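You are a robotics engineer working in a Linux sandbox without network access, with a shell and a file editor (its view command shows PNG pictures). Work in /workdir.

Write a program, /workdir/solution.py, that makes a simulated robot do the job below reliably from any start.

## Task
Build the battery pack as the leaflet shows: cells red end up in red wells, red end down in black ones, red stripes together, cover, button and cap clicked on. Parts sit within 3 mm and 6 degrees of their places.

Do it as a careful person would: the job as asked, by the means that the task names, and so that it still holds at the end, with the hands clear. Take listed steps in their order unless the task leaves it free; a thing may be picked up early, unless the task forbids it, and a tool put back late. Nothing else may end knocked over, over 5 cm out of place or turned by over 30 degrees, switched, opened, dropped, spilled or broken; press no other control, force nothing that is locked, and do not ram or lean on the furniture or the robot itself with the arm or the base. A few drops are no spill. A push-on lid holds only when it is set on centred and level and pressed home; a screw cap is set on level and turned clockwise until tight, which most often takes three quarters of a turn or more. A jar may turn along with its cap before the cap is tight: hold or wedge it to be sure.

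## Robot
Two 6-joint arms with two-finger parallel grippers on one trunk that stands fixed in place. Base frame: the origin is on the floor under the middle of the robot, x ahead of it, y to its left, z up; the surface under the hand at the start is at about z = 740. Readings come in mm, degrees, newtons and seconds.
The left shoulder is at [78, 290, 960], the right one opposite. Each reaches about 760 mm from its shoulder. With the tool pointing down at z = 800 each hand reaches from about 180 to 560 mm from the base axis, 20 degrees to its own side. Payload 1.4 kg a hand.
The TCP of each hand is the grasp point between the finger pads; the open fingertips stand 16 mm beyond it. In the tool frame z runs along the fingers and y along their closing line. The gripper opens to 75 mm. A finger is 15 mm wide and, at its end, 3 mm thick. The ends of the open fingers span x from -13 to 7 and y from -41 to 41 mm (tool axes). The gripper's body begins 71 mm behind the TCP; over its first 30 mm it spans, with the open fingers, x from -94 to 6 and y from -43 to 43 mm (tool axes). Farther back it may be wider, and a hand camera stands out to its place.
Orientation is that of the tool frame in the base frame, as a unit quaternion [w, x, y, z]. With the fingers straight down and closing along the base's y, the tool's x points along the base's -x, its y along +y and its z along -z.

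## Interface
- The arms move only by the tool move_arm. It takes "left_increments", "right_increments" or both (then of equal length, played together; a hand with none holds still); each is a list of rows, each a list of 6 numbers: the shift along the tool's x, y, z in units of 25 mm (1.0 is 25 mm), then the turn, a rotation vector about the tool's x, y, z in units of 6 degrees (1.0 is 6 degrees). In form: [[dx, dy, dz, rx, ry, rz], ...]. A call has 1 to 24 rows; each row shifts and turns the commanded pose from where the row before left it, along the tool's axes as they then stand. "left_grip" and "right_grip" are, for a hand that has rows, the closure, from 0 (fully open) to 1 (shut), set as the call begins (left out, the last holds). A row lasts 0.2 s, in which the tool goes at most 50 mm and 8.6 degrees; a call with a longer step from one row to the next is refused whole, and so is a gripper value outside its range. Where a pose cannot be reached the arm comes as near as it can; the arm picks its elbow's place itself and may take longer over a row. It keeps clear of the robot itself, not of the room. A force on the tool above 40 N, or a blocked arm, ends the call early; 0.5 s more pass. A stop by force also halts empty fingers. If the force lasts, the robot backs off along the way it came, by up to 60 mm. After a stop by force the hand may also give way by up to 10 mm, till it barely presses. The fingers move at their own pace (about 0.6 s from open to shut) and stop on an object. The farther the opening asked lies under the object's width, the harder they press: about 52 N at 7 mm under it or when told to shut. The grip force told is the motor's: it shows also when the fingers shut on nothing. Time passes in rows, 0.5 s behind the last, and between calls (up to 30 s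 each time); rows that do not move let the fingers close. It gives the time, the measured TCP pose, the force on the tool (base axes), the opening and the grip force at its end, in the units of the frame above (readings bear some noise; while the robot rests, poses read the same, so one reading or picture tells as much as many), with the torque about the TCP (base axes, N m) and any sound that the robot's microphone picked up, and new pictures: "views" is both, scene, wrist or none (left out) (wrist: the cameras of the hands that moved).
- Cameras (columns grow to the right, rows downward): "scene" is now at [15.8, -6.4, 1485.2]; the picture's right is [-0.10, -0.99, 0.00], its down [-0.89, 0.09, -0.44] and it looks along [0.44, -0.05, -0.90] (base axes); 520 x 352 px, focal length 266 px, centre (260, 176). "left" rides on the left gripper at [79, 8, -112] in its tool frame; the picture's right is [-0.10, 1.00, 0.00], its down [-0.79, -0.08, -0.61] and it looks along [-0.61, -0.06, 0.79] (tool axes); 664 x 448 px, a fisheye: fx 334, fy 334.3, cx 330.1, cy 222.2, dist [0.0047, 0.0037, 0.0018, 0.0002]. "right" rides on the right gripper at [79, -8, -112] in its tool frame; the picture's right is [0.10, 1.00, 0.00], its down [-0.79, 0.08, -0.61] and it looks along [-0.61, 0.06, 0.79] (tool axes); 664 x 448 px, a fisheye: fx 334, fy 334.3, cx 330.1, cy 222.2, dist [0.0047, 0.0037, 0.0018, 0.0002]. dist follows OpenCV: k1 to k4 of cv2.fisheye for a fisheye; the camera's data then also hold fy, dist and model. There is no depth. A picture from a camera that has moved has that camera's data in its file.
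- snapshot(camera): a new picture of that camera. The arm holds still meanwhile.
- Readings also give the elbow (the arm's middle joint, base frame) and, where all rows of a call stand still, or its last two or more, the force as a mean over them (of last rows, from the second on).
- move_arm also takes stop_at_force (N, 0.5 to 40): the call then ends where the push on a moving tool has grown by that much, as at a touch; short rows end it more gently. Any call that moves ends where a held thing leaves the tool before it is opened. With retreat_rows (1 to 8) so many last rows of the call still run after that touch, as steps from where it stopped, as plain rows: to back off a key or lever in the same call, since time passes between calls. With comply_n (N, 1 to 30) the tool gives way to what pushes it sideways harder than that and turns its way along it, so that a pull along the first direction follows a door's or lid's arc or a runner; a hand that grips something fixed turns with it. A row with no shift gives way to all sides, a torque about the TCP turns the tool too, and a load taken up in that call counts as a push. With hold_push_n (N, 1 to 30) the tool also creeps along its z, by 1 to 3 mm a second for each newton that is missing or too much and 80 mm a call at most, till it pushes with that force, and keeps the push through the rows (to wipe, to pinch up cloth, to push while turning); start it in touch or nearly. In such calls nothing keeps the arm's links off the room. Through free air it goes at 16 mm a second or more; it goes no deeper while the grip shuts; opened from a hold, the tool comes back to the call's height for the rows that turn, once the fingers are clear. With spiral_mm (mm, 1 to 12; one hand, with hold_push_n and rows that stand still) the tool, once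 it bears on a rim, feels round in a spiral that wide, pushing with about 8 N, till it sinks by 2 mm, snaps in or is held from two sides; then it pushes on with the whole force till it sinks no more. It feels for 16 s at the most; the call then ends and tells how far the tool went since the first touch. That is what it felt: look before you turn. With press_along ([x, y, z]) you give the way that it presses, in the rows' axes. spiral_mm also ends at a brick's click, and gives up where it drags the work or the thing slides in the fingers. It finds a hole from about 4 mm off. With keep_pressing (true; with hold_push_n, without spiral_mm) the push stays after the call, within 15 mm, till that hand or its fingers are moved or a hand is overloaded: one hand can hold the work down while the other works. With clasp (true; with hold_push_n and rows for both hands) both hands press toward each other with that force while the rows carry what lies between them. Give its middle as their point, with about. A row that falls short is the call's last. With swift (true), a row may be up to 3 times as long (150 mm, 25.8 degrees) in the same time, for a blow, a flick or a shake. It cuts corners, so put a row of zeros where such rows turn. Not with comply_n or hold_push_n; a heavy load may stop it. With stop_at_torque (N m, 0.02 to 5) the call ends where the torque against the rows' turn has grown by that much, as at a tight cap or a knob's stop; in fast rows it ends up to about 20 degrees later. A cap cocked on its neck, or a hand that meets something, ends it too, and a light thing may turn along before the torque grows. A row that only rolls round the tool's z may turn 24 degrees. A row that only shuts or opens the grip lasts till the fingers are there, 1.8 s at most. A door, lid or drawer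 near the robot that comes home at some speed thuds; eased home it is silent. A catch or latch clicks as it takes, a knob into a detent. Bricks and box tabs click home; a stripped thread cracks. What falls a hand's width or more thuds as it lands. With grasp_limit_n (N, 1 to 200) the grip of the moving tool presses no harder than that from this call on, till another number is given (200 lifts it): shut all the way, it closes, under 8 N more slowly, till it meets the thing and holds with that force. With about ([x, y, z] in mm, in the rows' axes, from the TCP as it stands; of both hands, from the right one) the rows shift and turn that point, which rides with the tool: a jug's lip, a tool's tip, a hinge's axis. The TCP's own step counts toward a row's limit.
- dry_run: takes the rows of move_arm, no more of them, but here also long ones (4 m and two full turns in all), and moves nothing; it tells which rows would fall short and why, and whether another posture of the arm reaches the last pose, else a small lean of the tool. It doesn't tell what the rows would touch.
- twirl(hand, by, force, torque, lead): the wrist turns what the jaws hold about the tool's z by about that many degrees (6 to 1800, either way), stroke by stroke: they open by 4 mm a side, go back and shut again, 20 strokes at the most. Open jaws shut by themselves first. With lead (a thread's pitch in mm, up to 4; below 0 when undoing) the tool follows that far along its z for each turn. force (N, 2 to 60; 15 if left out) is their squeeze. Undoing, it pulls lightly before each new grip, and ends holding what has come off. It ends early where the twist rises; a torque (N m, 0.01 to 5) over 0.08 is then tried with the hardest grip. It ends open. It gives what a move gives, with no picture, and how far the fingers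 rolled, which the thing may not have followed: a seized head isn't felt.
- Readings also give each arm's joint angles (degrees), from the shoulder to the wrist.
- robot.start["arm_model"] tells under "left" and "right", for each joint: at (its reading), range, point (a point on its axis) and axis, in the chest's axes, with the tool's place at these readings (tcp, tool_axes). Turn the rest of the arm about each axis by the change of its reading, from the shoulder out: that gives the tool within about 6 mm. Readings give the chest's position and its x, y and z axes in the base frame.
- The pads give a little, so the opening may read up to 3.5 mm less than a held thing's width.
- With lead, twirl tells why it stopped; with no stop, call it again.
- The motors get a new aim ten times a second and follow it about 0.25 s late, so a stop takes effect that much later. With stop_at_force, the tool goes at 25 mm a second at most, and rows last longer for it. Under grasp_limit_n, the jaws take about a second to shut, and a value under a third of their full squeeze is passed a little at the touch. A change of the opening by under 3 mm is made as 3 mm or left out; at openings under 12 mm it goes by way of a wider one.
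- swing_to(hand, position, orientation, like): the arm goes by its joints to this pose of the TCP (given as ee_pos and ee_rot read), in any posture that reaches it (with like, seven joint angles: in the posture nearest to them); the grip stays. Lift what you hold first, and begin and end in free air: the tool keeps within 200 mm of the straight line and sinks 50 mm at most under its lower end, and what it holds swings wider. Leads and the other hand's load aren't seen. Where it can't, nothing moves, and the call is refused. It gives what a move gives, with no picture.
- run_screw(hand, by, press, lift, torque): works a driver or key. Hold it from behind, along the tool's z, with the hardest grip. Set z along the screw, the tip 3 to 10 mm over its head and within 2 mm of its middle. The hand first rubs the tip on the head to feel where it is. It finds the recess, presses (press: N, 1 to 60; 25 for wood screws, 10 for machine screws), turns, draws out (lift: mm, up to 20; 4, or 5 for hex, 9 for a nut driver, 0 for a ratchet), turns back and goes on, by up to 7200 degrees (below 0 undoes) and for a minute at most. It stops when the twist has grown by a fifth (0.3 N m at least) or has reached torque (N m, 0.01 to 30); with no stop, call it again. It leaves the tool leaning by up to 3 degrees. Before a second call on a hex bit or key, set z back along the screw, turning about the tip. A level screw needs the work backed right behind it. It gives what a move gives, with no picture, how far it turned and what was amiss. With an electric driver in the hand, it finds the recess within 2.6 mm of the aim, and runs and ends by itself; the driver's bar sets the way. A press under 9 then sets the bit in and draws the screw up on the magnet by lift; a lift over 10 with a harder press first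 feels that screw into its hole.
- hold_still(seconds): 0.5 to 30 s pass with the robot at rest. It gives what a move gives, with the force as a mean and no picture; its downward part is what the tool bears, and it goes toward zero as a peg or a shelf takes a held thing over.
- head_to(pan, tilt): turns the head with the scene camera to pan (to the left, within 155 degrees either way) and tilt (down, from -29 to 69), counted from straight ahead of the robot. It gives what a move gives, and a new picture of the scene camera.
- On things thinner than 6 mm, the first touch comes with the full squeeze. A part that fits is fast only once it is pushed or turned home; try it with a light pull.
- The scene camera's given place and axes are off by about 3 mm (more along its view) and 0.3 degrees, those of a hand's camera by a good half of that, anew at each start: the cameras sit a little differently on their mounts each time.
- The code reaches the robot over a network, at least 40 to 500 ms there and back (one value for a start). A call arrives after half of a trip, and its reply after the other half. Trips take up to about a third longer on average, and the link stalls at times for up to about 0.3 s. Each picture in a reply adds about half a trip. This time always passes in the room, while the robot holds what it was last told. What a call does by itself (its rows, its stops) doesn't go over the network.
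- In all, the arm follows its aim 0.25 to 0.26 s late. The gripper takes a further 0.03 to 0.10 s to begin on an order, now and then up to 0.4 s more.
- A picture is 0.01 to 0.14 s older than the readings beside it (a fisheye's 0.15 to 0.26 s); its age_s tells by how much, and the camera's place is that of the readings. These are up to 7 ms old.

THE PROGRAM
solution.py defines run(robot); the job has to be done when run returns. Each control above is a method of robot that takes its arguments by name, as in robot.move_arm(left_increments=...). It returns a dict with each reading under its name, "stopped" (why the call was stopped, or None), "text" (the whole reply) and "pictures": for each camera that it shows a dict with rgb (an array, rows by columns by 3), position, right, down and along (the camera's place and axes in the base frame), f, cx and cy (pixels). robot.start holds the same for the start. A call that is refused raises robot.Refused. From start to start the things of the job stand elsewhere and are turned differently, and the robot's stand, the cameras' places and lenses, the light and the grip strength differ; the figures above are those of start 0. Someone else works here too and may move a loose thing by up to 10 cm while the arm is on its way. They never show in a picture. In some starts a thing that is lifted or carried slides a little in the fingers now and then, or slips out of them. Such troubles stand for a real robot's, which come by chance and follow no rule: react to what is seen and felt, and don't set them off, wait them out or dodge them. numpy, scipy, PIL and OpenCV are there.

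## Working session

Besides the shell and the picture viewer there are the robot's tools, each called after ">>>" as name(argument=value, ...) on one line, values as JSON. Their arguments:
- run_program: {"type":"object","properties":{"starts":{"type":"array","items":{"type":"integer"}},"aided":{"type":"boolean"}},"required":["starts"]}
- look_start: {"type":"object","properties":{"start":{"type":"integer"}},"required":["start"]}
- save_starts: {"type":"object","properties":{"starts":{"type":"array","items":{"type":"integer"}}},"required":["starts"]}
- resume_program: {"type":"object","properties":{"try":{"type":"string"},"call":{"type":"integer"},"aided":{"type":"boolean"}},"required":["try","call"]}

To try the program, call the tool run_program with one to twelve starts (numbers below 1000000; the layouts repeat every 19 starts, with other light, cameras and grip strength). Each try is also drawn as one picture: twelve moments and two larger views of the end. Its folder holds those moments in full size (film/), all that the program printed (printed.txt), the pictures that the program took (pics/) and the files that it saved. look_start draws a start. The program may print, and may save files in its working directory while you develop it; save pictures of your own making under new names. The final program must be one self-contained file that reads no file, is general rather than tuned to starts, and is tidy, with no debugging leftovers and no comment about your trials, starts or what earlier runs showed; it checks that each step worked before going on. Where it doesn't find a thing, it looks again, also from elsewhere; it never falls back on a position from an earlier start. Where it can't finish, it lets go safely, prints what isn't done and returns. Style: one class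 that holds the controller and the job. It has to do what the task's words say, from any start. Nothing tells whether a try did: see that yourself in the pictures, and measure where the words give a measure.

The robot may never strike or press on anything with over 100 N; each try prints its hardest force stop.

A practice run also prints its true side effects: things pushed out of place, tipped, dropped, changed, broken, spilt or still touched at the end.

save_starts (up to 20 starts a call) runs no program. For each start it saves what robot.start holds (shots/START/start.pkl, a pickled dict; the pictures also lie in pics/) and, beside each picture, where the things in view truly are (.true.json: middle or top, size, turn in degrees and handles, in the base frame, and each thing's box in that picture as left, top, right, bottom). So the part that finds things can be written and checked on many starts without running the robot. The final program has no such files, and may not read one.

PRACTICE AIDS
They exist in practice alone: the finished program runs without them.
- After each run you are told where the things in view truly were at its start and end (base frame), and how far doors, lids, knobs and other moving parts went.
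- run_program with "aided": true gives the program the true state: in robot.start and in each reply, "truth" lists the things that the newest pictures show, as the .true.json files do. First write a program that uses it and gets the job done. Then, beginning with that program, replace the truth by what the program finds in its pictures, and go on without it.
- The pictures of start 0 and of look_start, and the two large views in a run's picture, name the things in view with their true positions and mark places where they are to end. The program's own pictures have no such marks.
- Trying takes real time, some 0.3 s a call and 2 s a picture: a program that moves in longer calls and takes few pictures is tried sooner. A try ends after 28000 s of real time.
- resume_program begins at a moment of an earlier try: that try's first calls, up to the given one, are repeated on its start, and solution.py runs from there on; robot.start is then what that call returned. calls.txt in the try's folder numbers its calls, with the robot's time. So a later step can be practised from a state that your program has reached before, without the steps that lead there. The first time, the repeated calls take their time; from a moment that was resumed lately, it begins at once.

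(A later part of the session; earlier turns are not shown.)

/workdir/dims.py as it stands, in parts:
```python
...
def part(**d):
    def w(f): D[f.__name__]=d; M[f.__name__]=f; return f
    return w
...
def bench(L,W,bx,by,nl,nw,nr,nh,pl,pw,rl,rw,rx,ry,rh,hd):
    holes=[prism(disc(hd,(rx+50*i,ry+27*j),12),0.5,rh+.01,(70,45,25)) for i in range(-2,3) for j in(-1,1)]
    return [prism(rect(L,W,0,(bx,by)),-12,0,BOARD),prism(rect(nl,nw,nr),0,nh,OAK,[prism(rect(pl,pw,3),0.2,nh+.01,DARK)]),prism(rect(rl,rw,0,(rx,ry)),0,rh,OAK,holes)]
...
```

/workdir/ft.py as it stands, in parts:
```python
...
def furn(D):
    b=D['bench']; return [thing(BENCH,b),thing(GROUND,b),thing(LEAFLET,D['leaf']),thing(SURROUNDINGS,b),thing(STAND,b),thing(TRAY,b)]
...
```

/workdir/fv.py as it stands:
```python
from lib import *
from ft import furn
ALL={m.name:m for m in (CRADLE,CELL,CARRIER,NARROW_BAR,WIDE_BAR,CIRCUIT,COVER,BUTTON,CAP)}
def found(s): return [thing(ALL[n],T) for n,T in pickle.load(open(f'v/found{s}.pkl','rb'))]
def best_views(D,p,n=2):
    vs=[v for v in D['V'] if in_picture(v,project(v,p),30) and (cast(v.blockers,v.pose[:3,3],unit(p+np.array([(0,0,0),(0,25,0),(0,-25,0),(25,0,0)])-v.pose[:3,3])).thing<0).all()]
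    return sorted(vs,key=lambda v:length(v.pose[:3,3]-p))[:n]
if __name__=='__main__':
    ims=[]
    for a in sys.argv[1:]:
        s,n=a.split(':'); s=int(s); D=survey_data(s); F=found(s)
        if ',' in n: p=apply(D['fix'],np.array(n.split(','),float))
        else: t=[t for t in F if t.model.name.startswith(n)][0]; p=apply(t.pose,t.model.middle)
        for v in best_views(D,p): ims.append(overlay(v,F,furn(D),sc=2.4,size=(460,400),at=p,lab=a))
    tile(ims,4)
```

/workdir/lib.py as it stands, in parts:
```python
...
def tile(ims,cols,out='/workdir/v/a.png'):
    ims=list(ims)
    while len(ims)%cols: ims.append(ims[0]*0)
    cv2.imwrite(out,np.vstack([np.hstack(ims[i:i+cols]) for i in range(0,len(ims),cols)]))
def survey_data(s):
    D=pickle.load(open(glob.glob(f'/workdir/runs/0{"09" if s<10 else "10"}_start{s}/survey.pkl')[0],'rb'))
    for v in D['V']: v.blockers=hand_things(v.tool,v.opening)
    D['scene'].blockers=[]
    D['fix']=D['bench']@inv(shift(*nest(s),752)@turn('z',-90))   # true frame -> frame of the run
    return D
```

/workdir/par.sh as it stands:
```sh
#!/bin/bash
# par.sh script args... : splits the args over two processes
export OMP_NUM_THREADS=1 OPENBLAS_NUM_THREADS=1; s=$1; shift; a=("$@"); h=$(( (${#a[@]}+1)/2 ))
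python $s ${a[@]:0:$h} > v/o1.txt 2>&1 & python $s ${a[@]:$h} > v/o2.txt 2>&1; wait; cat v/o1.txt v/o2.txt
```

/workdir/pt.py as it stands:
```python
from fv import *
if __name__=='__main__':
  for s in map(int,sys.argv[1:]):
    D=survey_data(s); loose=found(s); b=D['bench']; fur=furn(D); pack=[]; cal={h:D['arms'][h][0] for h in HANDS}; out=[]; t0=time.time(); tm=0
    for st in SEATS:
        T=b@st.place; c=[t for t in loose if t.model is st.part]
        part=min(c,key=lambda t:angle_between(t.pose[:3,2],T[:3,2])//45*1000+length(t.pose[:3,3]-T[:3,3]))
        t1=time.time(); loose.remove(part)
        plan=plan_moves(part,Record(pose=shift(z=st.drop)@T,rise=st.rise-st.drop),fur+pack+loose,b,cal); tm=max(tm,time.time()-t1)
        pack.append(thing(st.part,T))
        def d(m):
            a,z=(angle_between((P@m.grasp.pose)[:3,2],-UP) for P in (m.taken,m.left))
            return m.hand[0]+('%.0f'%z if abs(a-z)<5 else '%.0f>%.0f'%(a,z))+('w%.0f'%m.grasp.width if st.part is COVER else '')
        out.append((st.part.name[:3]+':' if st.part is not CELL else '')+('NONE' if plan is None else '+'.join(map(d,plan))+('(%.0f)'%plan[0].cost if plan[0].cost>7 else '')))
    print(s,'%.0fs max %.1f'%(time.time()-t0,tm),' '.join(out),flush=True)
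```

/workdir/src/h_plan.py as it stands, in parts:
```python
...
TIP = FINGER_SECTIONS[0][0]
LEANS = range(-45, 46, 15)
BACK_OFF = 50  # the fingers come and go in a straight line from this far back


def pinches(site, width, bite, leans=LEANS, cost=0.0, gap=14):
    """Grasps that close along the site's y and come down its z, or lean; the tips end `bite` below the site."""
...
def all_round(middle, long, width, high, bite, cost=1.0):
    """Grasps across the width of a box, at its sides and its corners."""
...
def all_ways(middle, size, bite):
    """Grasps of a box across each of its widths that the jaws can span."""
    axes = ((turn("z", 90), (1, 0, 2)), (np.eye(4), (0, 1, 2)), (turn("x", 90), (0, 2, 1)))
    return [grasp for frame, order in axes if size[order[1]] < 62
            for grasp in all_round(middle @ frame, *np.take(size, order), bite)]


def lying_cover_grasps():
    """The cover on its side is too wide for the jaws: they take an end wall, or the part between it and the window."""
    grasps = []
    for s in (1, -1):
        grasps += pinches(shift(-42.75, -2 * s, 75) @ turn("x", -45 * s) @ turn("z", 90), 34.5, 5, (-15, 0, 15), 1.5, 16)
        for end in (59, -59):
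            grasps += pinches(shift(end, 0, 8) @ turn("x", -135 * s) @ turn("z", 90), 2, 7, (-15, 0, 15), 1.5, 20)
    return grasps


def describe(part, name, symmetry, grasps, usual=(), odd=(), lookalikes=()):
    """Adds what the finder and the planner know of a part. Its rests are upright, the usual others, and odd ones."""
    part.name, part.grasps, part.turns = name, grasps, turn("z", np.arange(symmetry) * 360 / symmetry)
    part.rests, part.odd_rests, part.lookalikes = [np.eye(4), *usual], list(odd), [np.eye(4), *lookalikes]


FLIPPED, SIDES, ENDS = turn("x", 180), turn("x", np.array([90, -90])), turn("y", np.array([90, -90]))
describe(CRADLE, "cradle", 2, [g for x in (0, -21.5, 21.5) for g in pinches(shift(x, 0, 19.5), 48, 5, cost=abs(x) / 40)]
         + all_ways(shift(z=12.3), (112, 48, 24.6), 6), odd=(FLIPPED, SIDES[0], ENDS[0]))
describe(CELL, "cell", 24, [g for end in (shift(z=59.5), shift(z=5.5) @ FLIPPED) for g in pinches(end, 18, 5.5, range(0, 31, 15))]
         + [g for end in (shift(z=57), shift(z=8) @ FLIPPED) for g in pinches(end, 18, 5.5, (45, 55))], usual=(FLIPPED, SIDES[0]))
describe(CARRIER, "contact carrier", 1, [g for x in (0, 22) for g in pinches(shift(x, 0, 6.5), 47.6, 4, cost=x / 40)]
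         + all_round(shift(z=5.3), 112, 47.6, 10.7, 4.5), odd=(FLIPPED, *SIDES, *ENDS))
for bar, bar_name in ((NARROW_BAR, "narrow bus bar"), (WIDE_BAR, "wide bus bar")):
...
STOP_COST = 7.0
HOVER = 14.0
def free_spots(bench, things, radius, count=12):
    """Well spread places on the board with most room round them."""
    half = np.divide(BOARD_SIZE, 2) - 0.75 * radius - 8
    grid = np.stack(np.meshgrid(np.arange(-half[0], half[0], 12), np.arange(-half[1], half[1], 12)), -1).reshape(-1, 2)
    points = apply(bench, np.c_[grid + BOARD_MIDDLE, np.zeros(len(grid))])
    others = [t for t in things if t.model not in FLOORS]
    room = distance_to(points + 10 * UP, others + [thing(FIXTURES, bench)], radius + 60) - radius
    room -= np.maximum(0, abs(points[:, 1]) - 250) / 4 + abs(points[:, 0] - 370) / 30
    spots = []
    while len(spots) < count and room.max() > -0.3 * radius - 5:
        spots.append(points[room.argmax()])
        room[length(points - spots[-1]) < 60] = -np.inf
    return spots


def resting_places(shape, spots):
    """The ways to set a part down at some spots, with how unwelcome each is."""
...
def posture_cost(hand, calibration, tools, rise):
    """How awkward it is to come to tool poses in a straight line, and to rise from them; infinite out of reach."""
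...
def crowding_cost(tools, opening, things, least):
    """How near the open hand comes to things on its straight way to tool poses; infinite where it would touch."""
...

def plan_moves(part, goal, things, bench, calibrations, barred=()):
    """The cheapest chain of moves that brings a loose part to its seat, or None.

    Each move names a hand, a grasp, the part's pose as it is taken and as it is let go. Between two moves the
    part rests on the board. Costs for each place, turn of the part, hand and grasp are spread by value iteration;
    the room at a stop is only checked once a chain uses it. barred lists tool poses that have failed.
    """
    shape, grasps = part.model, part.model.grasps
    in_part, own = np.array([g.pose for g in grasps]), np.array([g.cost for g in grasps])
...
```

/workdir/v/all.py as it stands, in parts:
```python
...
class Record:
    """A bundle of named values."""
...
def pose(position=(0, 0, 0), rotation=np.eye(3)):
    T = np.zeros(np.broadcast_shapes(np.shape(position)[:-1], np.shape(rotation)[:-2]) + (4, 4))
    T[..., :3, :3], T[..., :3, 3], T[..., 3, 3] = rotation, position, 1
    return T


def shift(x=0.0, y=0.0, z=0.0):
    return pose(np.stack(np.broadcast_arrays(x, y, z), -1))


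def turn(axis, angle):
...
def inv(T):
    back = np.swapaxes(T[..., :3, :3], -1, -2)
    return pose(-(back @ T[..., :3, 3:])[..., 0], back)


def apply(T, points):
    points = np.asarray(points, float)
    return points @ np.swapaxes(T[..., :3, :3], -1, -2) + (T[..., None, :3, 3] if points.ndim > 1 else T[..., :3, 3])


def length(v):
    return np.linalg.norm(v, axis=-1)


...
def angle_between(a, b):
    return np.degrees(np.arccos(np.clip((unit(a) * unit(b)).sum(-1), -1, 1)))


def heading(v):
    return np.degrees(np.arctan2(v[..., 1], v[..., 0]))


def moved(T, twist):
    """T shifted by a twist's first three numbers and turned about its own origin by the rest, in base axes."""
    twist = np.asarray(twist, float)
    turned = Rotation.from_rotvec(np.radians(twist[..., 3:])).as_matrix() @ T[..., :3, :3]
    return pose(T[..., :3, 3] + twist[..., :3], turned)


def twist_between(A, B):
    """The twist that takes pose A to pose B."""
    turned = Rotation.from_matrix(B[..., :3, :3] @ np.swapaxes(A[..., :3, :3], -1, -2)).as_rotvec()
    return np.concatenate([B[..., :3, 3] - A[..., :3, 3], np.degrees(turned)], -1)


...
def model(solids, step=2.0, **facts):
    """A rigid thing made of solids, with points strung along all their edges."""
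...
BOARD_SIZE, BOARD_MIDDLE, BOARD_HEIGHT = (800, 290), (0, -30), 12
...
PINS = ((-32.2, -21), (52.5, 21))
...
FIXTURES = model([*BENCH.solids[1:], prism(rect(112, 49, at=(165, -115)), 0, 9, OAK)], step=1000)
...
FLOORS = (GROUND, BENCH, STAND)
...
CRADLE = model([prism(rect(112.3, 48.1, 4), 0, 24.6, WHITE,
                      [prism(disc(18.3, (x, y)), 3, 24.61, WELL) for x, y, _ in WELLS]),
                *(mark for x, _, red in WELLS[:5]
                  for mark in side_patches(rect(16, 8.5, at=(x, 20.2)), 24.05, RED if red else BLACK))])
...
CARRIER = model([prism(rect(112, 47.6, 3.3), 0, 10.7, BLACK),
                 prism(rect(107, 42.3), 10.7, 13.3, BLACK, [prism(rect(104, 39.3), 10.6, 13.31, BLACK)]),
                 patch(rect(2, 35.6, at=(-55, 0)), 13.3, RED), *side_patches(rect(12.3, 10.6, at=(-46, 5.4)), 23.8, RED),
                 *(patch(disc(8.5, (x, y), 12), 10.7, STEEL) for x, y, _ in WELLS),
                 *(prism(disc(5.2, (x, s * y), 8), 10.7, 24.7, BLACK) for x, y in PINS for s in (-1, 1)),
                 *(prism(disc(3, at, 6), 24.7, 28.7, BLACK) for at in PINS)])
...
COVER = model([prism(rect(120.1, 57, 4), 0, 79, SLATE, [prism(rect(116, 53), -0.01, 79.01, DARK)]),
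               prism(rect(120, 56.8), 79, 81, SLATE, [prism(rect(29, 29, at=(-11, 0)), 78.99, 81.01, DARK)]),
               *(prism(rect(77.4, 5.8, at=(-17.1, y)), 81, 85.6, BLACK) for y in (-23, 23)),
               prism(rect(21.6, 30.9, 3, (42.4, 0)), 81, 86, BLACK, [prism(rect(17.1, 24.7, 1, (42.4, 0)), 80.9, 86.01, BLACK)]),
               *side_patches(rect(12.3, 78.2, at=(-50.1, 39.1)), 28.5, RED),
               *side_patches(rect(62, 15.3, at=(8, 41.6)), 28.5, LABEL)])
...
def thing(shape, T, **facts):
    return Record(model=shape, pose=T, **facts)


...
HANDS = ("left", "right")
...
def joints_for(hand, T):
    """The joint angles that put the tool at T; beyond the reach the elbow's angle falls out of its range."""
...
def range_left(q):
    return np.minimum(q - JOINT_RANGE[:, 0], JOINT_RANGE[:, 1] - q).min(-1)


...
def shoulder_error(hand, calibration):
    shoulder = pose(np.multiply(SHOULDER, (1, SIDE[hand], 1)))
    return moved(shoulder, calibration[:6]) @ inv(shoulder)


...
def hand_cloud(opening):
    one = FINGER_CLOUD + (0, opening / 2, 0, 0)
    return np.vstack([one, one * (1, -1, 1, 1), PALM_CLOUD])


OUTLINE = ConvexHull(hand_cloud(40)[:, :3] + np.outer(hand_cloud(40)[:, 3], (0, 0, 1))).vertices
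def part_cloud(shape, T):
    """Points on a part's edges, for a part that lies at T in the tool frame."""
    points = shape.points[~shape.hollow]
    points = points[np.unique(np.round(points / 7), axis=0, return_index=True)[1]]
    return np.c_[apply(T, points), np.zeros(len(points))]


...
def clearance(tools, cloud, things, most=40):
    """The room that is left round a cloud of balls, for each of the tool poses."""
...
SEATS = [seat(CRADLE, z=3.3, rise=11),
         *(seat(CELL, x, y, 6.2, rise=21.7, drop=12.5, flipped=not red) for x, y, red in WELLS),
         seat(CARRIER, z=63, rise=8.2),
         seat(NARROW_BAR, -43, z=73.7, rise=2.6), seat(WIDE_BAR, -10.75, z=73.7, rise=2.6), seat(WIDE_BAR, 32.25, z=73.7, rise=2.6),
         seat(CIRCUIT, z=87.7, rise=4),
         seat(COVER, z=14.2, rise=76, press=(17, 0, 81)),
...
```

View /workdir/v/a.png

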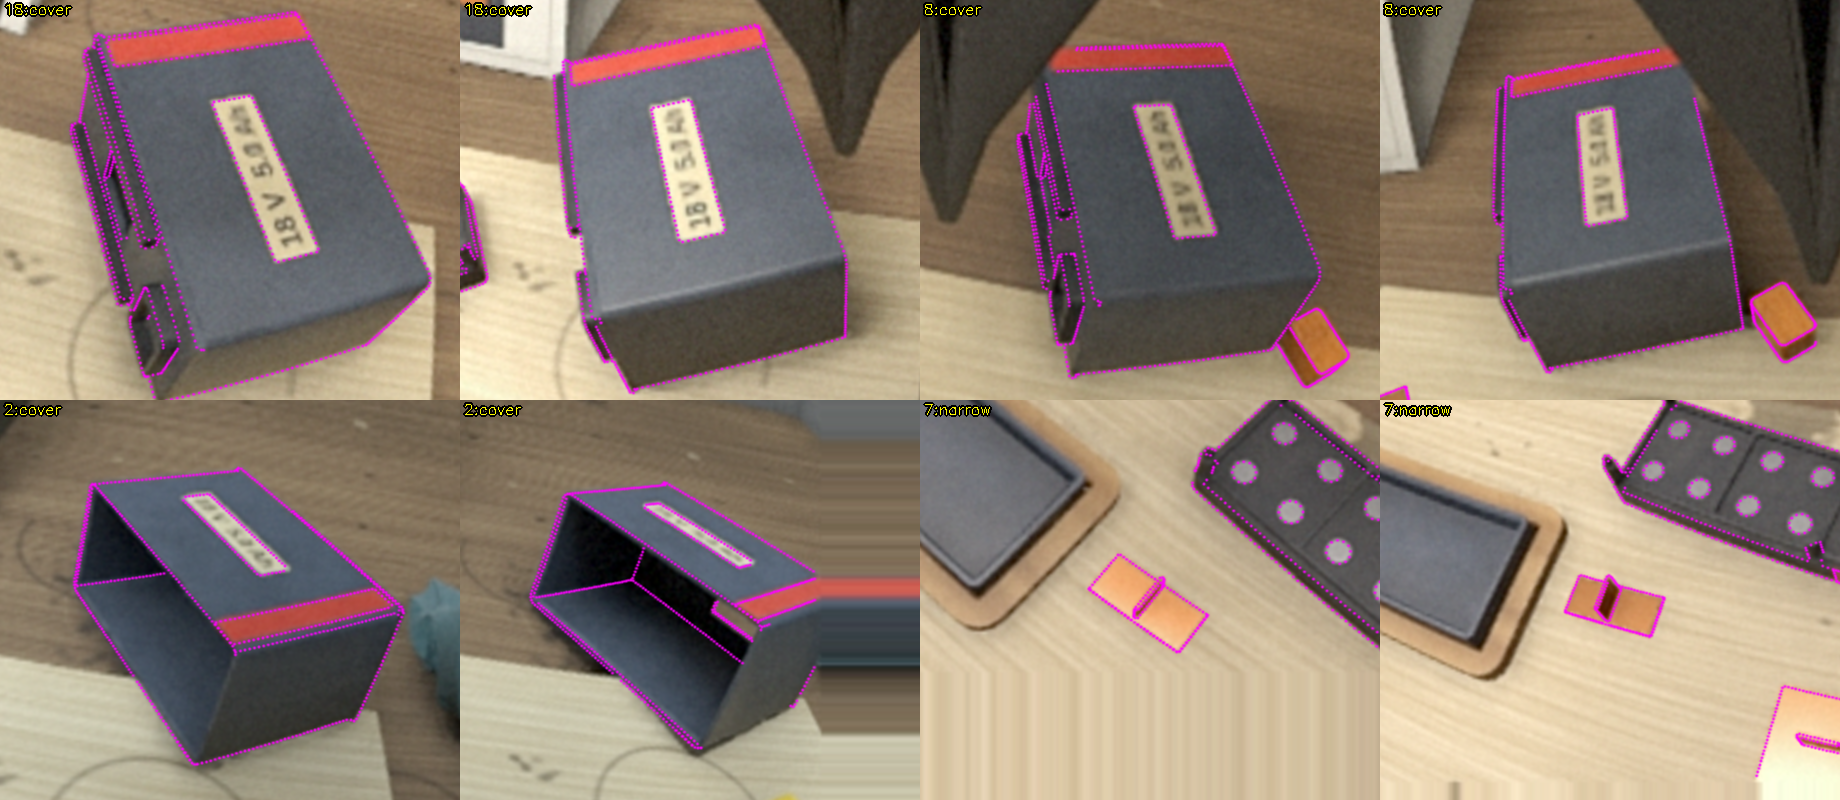

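```bash
cd /workdir; python - <<'E'
s=open('src/h_plan.py').read()
s=s.replace('''            grasps += pinches(shift(end, 0, 8) @ turn("x", -135 * s) @ turn("z", 90), 2, 7, (-15, 0, 15), 1.5, 20)''',
'''            grasps += pinches(shift(end, 0, 8) @ turn("x", -135 * s) @ turn("z", 90), 2, 7, (-15, 0, 15), 1.5, 26)''')
s=s.replace('''    part.rests, part.odd_rests, part.lookalikes = [np.eye(4), *usual], list(odd), [np.eye(4), *lookalikes]
''','''    part.rests, part.odd_rests, part.lookalikes = [np.eye(4), *usual], list(odd), [np.eye(4), *lookalikes]
    part.skews = SKEWS[:1 + 4 * any(grasp.width < THIN for grasp in grasps)]
''')
s=s.replace('''BACK_OFF = 50  # the fingers come and go in a straight line from this far back
''','''BACK_OFF = 50  # the fingers come and go in a straight line from this far back
THIN, SKEWS = 3, np.array([0, 16, -16, 32, -32])  # the jaws may meet a thin wall askew: it turns as they shut
''')
s=s.replace('''         + all_ways(shift(z=12.3), (112, 48, 24.6), 6), odd=(FLIPPED, SIDES[0], ENDS[0]))''',
'''         + [g for y in (-10.75, 10.75) for g in pinches(shift(31.5, y, 22) @ turn("z", 90), 49.3, 4, (10, 20, 30), 4, 10.5)
            + pinches(shift(31.5, y, 22) @ turn("z", -90), 49.3, 4, (10, 20, 30), 4, 10.5) if g.pose[2, 0] < 0]
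         + all_ways(shift(z=12.3), (112, 48, 24.6), 6), odd=(FLIPPED, SIDES[0], ENDS[0]))''')
s=s.replace('''for g in pinches(end, 18, 5.5, (45, 55))], usual''','''for g in pinches(end, 18, 5.5, (45, 55))]
         + pinches(shift(z=32.5) @ ENDS[0], 18, 6, (-30, -15, 0, 15, 30), 1)
         + pinches(shift(z=32.5) @ SIDES[0], 65, 5, (0,), 3), usual''')
s=s.replace('''         + all_round(shift(z=5.3), 112, 47.6, 10.7, 4.5), odd''','''         + [g for x, y in PINS for s in (1, -1) for a in range(0, 180, 30)
            for g in pinches(shift(x, s * y, 20.5) @ turn("z", a), 5.2, 5, (-30, 0, 30), 5)]
         + all_round(shift(z=5.3), 112, 47.6, 10.7, 4.5), odd''')
a=s.index('def plan_moves')
s=s[:a]+'''def askew(tools, skew):
    """Tool poses turned about the upright line through the fingertips."""
    tips = tools @ shift(z=TIP - 3)
    return moved(tips, np.multiply.outer(skew, np.eye(6)[5])) @ shift(z=3 - TIP)


def plan_moves(part, goal, things, bench, calibrations, barred=(), sooner=None):
    """The cheapest chain of moves that brings a loose part to its seat, or None.

    Each move names a hand, a grasp and the part's pose as it is taken and as it is let go; between two moves the
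    part rests on the board. Costs for each place (0 the start, 1 the seat, then the stops), way round, hand and
    grasp are spread by value iteration, and the room at a place is only checked once a chain uses it. barred lists
    tool poses that have failed. With sooner, the part goes to a stop while only those things are about.
    """
    shape, grasps = part.model, part.model.grasps
    in_part, own, thin = (np.array(c) for c in zip(*[(g.pose, g.cost, g.width < THIN) for g in grasps]))
    turns, skews = np.tile(shape.turns, (len(shape.skews), 1, 1)), shape.skews.repeat(len(shape.turns))
    around = things + [t for t in sooner or () if t not in things]
    stops, stop_costs = resting_places(shape, free_spots(bench, around, np.hypot(*shape.high[:2])))
    places = np.vstack([[part.pose, goal.pose], stops])
    rises = np.r_[25, goal.rise + HOVER, np.full(len(stops), 25)]
    costs = np.full((len(places), len(turns), 2, len(grasps)), np.inf)
    outline = np.array([apply(g.pose, hand_cloud(g.opening)[OUTLINE, :3]) for g in grasps])
    checked = np.zeros((len(places), len(grasps)), bool)

    def weigh(some):
        ups = (places[some, None] @ turns)[..., 2, :]
        lowest = (np.einsum("ptc,gnc->ptgn", ups[..., :3], outline) - hand_cloud(0)[OUTLINE, 3]).min(-1) + ups[..., 3:]
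        place, way, grasp = np.nonzero((lowest > bench[2, 3] - BOARD_HEIGHT * (some < 2)[:, None, None])
                                       & ((skews == 0)[:, None] | (some == 0)[:, None, None] & thin))
        tools = askew(places[some[place]] @ turns[way] @ in_part[grasp], skews[way])
        for h, hand in enumerate(HANDS):
            cost = posture_cost(hand, calibrations[hand], tools, rises[some[place]]) + own[grasp] / 2 + abs(skews[way]) / 8
            for tool in (tool for name, tool in barred if name == hand):
                cost += 6 * (length(twist_between(tools, tool) / [15, 15, 15, 12, 12, 12]) < 1)
            costs[some[place], way, h, grasp] = cost

    def check(place, grasp):
        ways, checked[place, grasp] = np.flatnonzero(np.isfinite(costs[place, :, :, grasp]).any(1)), True
        if len(ways):
            near = around if place > 1 else things if place or sooner is None else sooner
            tools = askew(places[place] @ turns[ways] @ in_part[grasp], skews[ways])
            opening, least = (grasps[grasp].width + 8, -1) if place == 1 else (grasps[grasp].opening, 1.5)
            room = clearance(tools, part_cloud(shape, inv(in_part[grasp])), [t for t in near if t.model not in FLOORS])
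            cramped = room < (10 if place > 1 else np.where(skews[ways] == 0, -np.inf, 3))
            costs[place, ways, :, grasp] += np.where(cramped, np.inf, crowding_cost(tools, opening, near, least))[:, None]

    def cheapest():
        best, to_go, chains = costs.min(1), np.r_[np.inf, 0, np.full(len(stops), np.inf)], []
        for count in range(4):
            holding = best + to_go[:, None, None]
            taking = (best + holding.min(0)).reshape(len(places), -1)
            chains.append((holding.argmin(0), taking.argmin(1), taking[0].min() if count or sooner is None else np.inf))
            to_go = np.r_[np.inf, np.inf, taking[2:].min(1) + STOP_COST + stop_costs]
        count = int(np.argmin([total for _, _, total in chains]))
        place, chain = 0, []
        for target, choice, _ in chains[count::-1]:
            h, grasp = divmod(choice[place], len(grasps))
            chain.append((place, target[h, grasp], h, grasp))
            place = target[h, grasp]
        return chain, chains[count][2]

    weigh(np.arange(2))
    with_stops = False
    while True:
        chain, total = cheapest()
        fresh = {(place, grasp) for *ends, _, grasp in chain for place in ends if not checked[place, grasp]}
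        if np.isfinite(total) and fresh:
            for entry in fresh:
                check(*entry)
        elif total > STOP_COST + 3 and len(stops) and not with_stops:
            with_stops = True
            for some in np.array_split(np.arange(2, len(places)), 1 + costs.size // 30000):
                weigh(some)
        else:
            break
    moves = []
    for first, last, h, grasp in chain if np.isfinite(total) else ():
        taken, left = costs[[first, last], :, h, grasp].argmin(1)
        moves.append(Record(hand=HANDS[h], grasp=grasps[grasp], seats=last == 1, cost=total, skew=skews[taken],
                            taken=places[first] @ turns[taken], left=places[last] @ turns[left]))
    return moves or None
'''
s=s.replace("others + [thing(FIXTURES, bench)], radius","others, radius")
open('src/h_plan.py','w').write(s)
s=open('pt.py').read()
s=s.replace("fur=furn(D);","fur=furn(D)+[thing(FIXTURES,b)];")
s=s.replace("+('w%.0f'%m.grasp.width if st.part is COVER else '')","+('w%.0f'%m.grasp.width if st.part in (COVER,CRADLE,CARRIER) and m.grasp.width not in (48,47.6,57) else '')+('s%d'%m.skew if m.skew else '')")
open('pt.py','w').write(s)
E
./par.sh pt.py $(seq 0 18)
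```

```text
0 4s max 0.6 cra:l15 l15 l15 l15 l15 l15 l15 r30 l15 l15 l15 con:r0w5 nar:r0 wid:r15(8) wid:r0(8) cir:r0 cov:r0 but:r0 cap:r0
1 3s max 0.5 cra:l16>0 l0 l0 l0 l15 l15 l15 l15 l15 l15 l15 con:r0w5 nar:r15 wid:r15 wid:r15(7) cir:l15 cov:r30>60w34+r15(15) but:r15 cap:r15
2 5s max 0.9 cra:l15 l15 l15 l15 l30 l30 l15 l15 l15 l15 l15 con:l30w5+l15(17) nar:r15+l15(17) wid:r30+l15(18) wid:r0+l30(17) cir:l15 cov:r43>90w2s16+l60>30(22) but:r35(7) cap:r45(8)
3 3s max 0.4 cra:l15 l15 l15 l15 l15 l15 l15 l15 l15 l15 l15 con:r0w5(7) nar:r15(9) wid:r15(7) wid:r15 cir:l15 cov:r45w34+r15(13) but:r45(10) cap:r15
4 4s max 0.5 cra:r0 l15 l15 l15 l15 l15 l15 r30 l15 l15 l15 con:r0 nar:r0s-16(10) wid:r15(7) wid:r0(7) cir:r0 cov:r0 but:r30(9) cap:r0
5 4s max 0.6 cra:l15 l15 l15 l15 l15 l15 l15 l15 l15 l15 l15 con:r0w5(10) nar:r0+l0(17) wid:l30(8) wid:r30(9) cir:l15 cov:r30>60w34+l0(14) but:r35(7) cap:r30
6 4s max 0.7 cra:l0 l15 l0 l15 l15 l15 l15 l15 l15 l15 l15 con:r30w5(7) nar:r0s-16+l0(19) wid:r15s16+l15(21) wid:r43>30(9) cir:l15 cov:r45w34+l15(11) but:l30 cap:l30
7 3s max 0.9 cra:l0 l15 l15 l15 l15 l15 l15 l15 r30 l15 l35+r35>55(27) con:r0w5(9) nar:r30s32(14) wid:r15(8) wid:r30(12) cir:l15 cov:r15 but:r15 cap:r15
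8 3s max 0.4 cra:l0 l0 l0 l0 l0 l0 l15 l15 l15 l15 l15 con:r11>0w5 nar:r15(7) wid:r15(8) wid:r15 cir:l0 cov:NONE but:r15 cap:r15
9 2s max 0.4 cra:l20w49(8) r30 r30 l45 r30 l45 l30 l30 l30 l30 l45 con:r30 nar:r30s-32(14) wid:r15(9) wid:r30(9) cir:r30 cov:r30>60w34+r30(17) but:r30 cap:r30
10 5s max 1.0 cra:l0 l0 l0 l0 l0 l0 l15 l15 l15 l15 l15 con:r15(8) nar:r30s-16(11) wid:r16>45+r15(18) wid:r15(7) cir:l0 cov:r15 but:l15 cap:r30
11 3s max 0.5 cra:l15 l30 r15 l30 l30 r30 l15 l30 l30 l30 r35>55(7) con:r15 nar:r15(7) wid:r30(9) wid:r22>15(7) cir:r15 cov:r45w34+r15(14) but:r15 cap:r15
12 3s max 0.3 cra:l14>0 l0 l0 l0 l0 l0 l15 l15 l15 l15 l15 con:l0w5 nar:r30(8) wid:r30(8) wid:r15 cir:l0 cov:r15 but:r15 cap:r19>30
13 4s max 1.5 cra:r15 l15 l0 l15 l15 l15 l15 l15 l15 l15 l15 con:r15 nar:l15(8) wid:r15(7) wid:r30(8) cir:l15 cov:r30w2+l30>60w34+l15(23) but:r15 cap:r15
14 3s max 0.5 cra:l20w49 l15 l15 l15 l15 l30 l15 l15 l15 l30 l30 con:l30w5 nar:l30(9) wid:l30(8) wid:r15+l15(17) cir:l15 cov:r45>90w2+l60>30(19) but:r15+l15(14) cap:l15
15 4s max 0.6 cra:l0 l15 l0 l0 l15 l15 l15 l15 l15 l15 l15 con:l0w5(7) nar:r30(9) wid:r30s32(12) wid:r30(10) cir:l0 cov:r45w34+r30(14) but:r30 cap:r30
16 4s max 0.9 cra:l0 l0 l0 l0 l0 l0 l15 l15 l15 l15 l15 con:l15 nar:l0(7) wid:r0+l0(16) wid:r45>30(9) cir:l0 cov:r40>45w34+l0(13) but:l15 cap:l30
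17 3s max 0.4 cra:l15 l15 l15 l15 r15 l30 l15 r30 l15 l30 l30 con:r15 nar:r15(7) wid:r15(7) wid:r0(7) cir:r15 cov:r39>45w34+r15(12) but:r15 cap:r15
18 4s max 0.9 cra:l0 l0 l0 l0 l0 l0 l15 l15 l15 l15 NONE con:l15 nar:l15(7) wid:l30(8) wid:r30(9) cir:l0 cov:NONE but:r30 cap:r15+l15(10)
```

```bash
cd /workdir; cat > pd.py <<'E'
from fv import *
s=int(sys.argv[1]); name=sys.argv[2]
D=survey_data(s); loose=found(s); b=D['bench']; fur=furn(D)+[thing(FIXTURES,b)]; pack=[]; cal={h:D['arms'][h][0] for h in HANDS}
NAMES={id(v):k for k,v in list(globals().items()) if isinstance(v,Record) and k.isupper()}
for st in SEATS:
    T=b@st.place; c=[t for t in loose if t.model is st.part]
    part=min(c,key=lambda t:angle_between(t.pose[:3,2],T[:3,2])//45*1000+length(t.pose[:3,3]-T[:3,3])); loose.remove(part)
    if st.part.name.startswith(name) or name.isdigit() and st is SEATS[int(name)]: break
    pack.append(thing(st.part,T))
things=fur+pack+loose; shape=part.model
print('part',part.pose[:3,3],heading(part.pose[:3,0]),part.pose[:3,2], 'bench',apply(inv(b),part.pose[:3,3]))
for h in HANDS:
  for i,g in enumerate(shape.grasps):
    for k,tn in enumerate(shape.turns):
      for sk in shape.skews if g.width<THIN else [0]:
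        tool=askew(part.pose@tn@g.pose,sk)
        if tool[2,2]>-0.2 or abs(tool[2,1])>.3: continue
        q=joints_for(h,inv(shoulder_error(h,cal[h]))@tool)-cal[h][6:12]
        st=tool@shift(z=-np.array([0,15,50])); pc=part_cloud(shape,inv(g.pose))
        if range_left(q)>0: print(h,i,k,sk,g.width,tool[:3,2],q.round(),'%.1f'%posture_cost(h,cal[h],tool,25),[ (NAMES[id(t.model)], round(float(clearance(st,hand_cloud(g.opening),[t],14).min()))) for t in things if clearance(st,hand_cloud(g.opening),[t],14).min()<4],[NAMES[id(t.model)] for t in things if t.model not in FLOORS and clearance(tool,pc,[t],14)<3])
E
python pd.py 8 cov; python pd.py 18 cov; python pd.py 18 10
```

```text
part [ 553.  -272.5  774.8] -161.75031399884836 [-0.3  1.   0. ] bench [317.9 166.2  23.2]
right 96 0 -16 2 [-0.1  0.5 -0.8] [-14.  65.  63.  70.  62.  69.] 1.7 [('SURROUNDINGS', -15)] []
right 96 0 -32 2 [ 0.   0.5 -0.8] [-15.  54.  84.  51.  59.  86.] 1.1 [('SURROUNDINGS', -22)] ['BUTTON']
right 97 0 0 2 [-0.3  0.5 -0.8] [  -3.   62.   57.   82.   63. -117.] inf [('SURROUNDINGS', -23)] []
right 97 0 -16 2 [-0.1  0.5 -0.8] [  -5.   56.   69.   68.   59. -101.] 1.8 [('SURROUNDINGS', -34)] []
right 97 0 -32 2 [ 0.   0.5 -0.8] [ -5.  49.  81.  53.  58. -83.] 1.1 [('SURROUNDINGS', -22)] ['BUTTON']
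right 98 0 -16 2 [-0.1  0.7 -0.7] [-17.  74.  54.  79.  49.  61.] inf [('SURROUNDINGS', -49)] []
right 98 0 -32 2 [ 0.1  0.7 -0.7] [-19.  60.  83.  51.  44.  80.] 1.6 [('SURROUNDINGS', -46)] ['BUTTON']
right 99 0 -16 2 [-0.1  0.7 -0.7] [ -10.   62.   63.   76.   46. -110.] inf [('SURROUNDINGS', -63)] []
right 99 0 -32 2 [ 0.1  0.7 -0.7] [-11.  50.  84.  51.  43. -88.] 1.8 [('SURROUNDINGS', -40)] ['BUTTON']
right 100 0 -32 2 [ 0.2  0.9 -0.5] [-21.  68.  78.  56.  30.  72.] 2.3 [('GROUND', -11), ('SURROUNDINGS', -63), ('STAND', -10), ('BUTTON', 0)] ['BUTTON']
right 101 0 -32 2 [ 0.2  0.9 -0.5] [-15.  55.  83.  54.  29. -97.] 3.0 [('GROUND', -5), ('SURROUNDINGS', -52), ('STAND', -4)] ['BUTTON']
right 107 0 -32 2 [ 0.2  0.9 -0.5] [ -8.  83.  29.  67.  28. -82.] inf [('GROUND', -18), ('SURROUNDINGS', -59), ('STAND', -17)] []
part [ 548.2 -198.6  781.2] -152.59425755694107 [-0.5  0.9 -0. ] bench [342.4 109.3  28.8]
left 90 0 0 34.5 [ 0.4 -0.8 -0.5] [ 35.  62.  77. -13.  66. -16.] 0.3 [('BENCH', -14), ('GROUND', -2), ('STAND', -1), ('TRAY', -3), ('FIXTURES', 1), ('CRADLE', -13), ('CELL', -6), ('CARRIER', -12), ('WIDE_BAR', -2), ('CIRCUIT', -1)] []
left 92 0 0 34.5 [ 0.3 -0.6 -0.7] [ 37.  69.  52.  20.  71. -20.] 0.2 [('CARRIER', -1), ('WIDE_BAR', 1), ('CIRCUIT', -3)] []
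right 96 0 0 2 [-0.2  0.4 -0.9] [-3. 76. 41. 85. 65. 60.] inf [('SURROUNDINGS', -22)] []
right 96 0 -16 2 [-0.1  0.5 -0.9] [-5. 62. 68. 64. 62. 75.] 1.1 [('SURROUNDINGS', -26)] []
right 96 0 -32 2 [ 0.   0.5 -0.9] [-6. 52. 88. 46. 61. 93.] 1.2 [('SURROUNDINGS', -18)] []
right 97 0 0 2 [-0.2  0.4 -0.9] [   5.   58.   65.   74.   63. -112.] inf [('SURROUNDINGS', -42)] []
right 97 0 -16 2 [-0.1  0.5 -0.9] [  4.  52.  76.  61.  61. -94.] 1.3 [('SURROUNDINGS', -37)] []
right 97 0 -32 2 [ 0.   0.5 -0.9] [  4.  46.  87.  47.  61. -76.] 0.9 [('SURROUNDINGS', -8)] []
right 98 0 -16 2 [-0.1  0.7 -0.7] [-8. 72. 57. 74. 49. 67.] inf [('SURROUNDINGS', -57)] []
right 98 0 -32 2 [ 0.1  0.7 -0.7] [-10.  58.  86.  46.  46.  87.] 1.6 [('SURROUNDINGS', -35)] []
right 99 0 -16 2 [-0.1  0.7 -0.7] [  -1.   58.   70.   69.   47. -103.] 2.7 [('SURROUNDINGS', -60)] []
right 99 0 -32 2 [ 0.1  0.7 -0.7] [ -1.  48.  89.  45.  46. -81.] 1.5 [('SURROUNDINGS', -25)] []
right 100 0 -32 2 [ 0.1  0.9 -0.5] [-12.  67.  79.  52.  32.  79.] 2.3 [('GROUND', -3), ('SURROUNDINGS', -47), ('STAND', -3)] []
right 101 0 -16 2 [-0.2  0.8 -0.5] [  -6.   69.   56.   87.   35. -117.] inf [('GROUND', 0), ('SURROUNDINGS', -79), ('STAND', 0)] []
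right 101 0 -32 2 [ 0.1  0.9 -0.5] [ -6.  53.  87.  48.  31. -89.] 2.5 [('GROUND', 0), ('SURROUNDINGS', -37), ('STAND', 0)] []
right 102 0 -32 2 [ 0.   0.5 -0.9] [  1.  82.  27.  73.  61. 101.] inf [] []
right 104 0 -32 2 [ 0.1  0.7 -0.7] [-2. 84. 32. 66. 46. 98.] inf [('SURROUNDINGS', -34)] []
right 105 0 -32 2 [ 0.1  0.7 -0.7] [  5.  78.  31.  67.  46. -73.] inf [('SURROUNDINGS', -54)] []
right 107 0 -32 2 [ 0.1  0.9 -0.5] [  1.  77.  39.  60.  31. -75.] inf [('GROUND', 0), ('SURROUNDINGS', -80), ('STAND', 0)] []
part [320.  565.3 748.9] 178.8743818126785 [ 0.  1. -0.] bench [-422.3 -116.2   -3.5]
left 8 4 0 18 [ 0.1  1.  -0.3] [-25.  50. 148. -73. 148.  36.] 1.9 [('BENCH', -24), ('GROUND', -50), ('STAND', -50), ('FIXTURES', -18)] []
left 8 5 0 18 [-0.   1.  -0.3] [-23.  48. 143. -60. 153.  27.] 2.1 [('BENCH', -24), ('GROUND', -50), ('STAND', -50), ('FIXTURES', -20)] []
left 10 4 0 18 [ 0.1  0.8 -0.5] [-31.  35. 147. -44. 134.  44.] 1.1 [('BENCH', -37), ('GROUND', -28), ('STAND', -27), ('FIXTURES', -35)] []
left 10 5 0 18 [-0.   0.9 -0.5] [-27.  36. 137. -25. 141.  40.] 1.4 [('BENCH', -38), ('GROUND', -27), ('STAND', -27), ('FIXTURES', -33)] []
left 16 4 0 18 [ 0.1  0.7 -0.7] [-38.  28. 140. -22. 118.  45.] 0.6 [('BENCH', -17), ('GROUND', -2), ('STAND', -1), ('FIXTURES', -17)] []
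left 16 5 0 18 [-0.1  0.7 -0.7] [-33.  32. 128.  -3. 128.  43.] 0.9 [('BENCH', -16), ('GROUND', -1), ('STAND', 0), ('FIXTURES', -16)] []
left 18 4 0 18 [ 0.1  0.5 -0.8] [-42.  28. 133.  -9. 109.  44.] 0.3 [('GROUND', -1), ('STAND', -1)] []
left 18 5 0 18 [-0.1  0.5 -0.8] [-37.  33. 121.  10. 120.  44.] 0.6 [('GROUND', 0), ('STAND', 0)] []
left 21 4 0 18 [ 0.1 -0.5 -0.8] [-60.  81.  38.  88.  69.  21.] inf [('GROUND', -2), ('STAND', -2)] []
left 23 4 0 18 [ 0.2 -0.3 -0.9] [-59.  60.  72.  60.  75.  27.] 0.2 [('GROUND', -2), ('STAND', -2)] []
left 23 5 0 18 [-0.1 -0.3 -1. ] [-54.  68.  56.  75.  86.  34.] inf [('GROUND', -1), ('STAND', -1)] []
left 25 4 0 18 [ 0.2 -0.  -1. ] [-56.  47.  94.  38.  82.  32.] 0.1 [('GROUND', -3), ('STAND', -2)] []
left 25 5 0 18 [-0.1 -0.  -1. ] [-51.  54.  80.  53.  95.  37.] 0.1 [('GROUND', -1), ('STAND', -1)] []
left 27 4 0 18 [ 0.2  0.2 -1. ] [-52.  37. 111.  18.  92.  37.] 0.1 [('GROUND', -2), ('STAND', -2)] []
left 27 5 0 18 [-0.1  0.2 -1. ] [-47.  44.  97.  35. 104.  40.] 0.2 [('GROUND', -1), ('STAND', -1)] []
left 29 4 0 18 [ 0.1  0.5 -0.9] [-47.  31. 125.  -1. 103.  40.] 0.2 [('GROUND', -2), ('STAND', -2)] []
left 29 5 0 18 [-0.1  0.5 -0.9] [-42.  37. 112.  16. 115.  41.] 0.4 [('GROUND', -1), ('STAND', -1)] []
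left 30 6 0 65 [ 0.9 -0.  -0.4] [-69.  44. 134. -35.  29. -47.] 2.1 [('BENCH', 4), ('GROUND', -2), ('STAND', -48)] []
left 30 7 0 65 [ 0.8 -0.  -0.6] [-64.  37. 128. -12.  43. -53.] 1.3 [('GROUND', -2), ('STAND', -18)] []
left 30 8 0 65 [ 0.6 -0.  -0.8] [-58.  35. 120.   6.  57. -54.] 0.8 [('GROUND', -2), ('STAND', -2)] []
left 30 9 0 65 [ 0.4 -0.  -0.9] [-53.  38. 110.  21.  71. -52.] 0.4 [('GROUND', -2), ('STAND', -1)] []
left 30 10 0 65 [ 0.2 -0.  -1. ] [-47.  44.  97.  36.  83. -49.] 0.2 [('GROUND', -1), ('STAND', 0)] []
left 30 11 0 65 [-0.1 -0.  -1. ] [-43.  54.  81.  53.  94. -45.] 0.2 [('GROUND', 0), ('STAND', 0)] []
left 30 12 0 65 [-0.4 -0.  -0.9] [-39.  68.  59.  72. 103. -40.] 1.6 [('GROUND', -1), ('STAND', -1)] []
left 31 7 0 65 [ 0.8 -0.  -0.6] [-73.  50. 128. -16.  40. 115.] inf [('BENCH', 0), ('GROUND', -16), ('STAND', -26)] []
left 31 8 0 65 [ 0.6 -0.  -0.8] [-69.  42. 126.  -1.  54. 114.] 3.1 [('BENCH', 3), ('GROUND', -2), ('STAND', -2)] []
left 31 9 0 65 [ 0.4 -0.  -0.9] [-64.  38. 121.  13.  69. 116.] inf [('GROUND', -2), ('STAND', -1)] []
```

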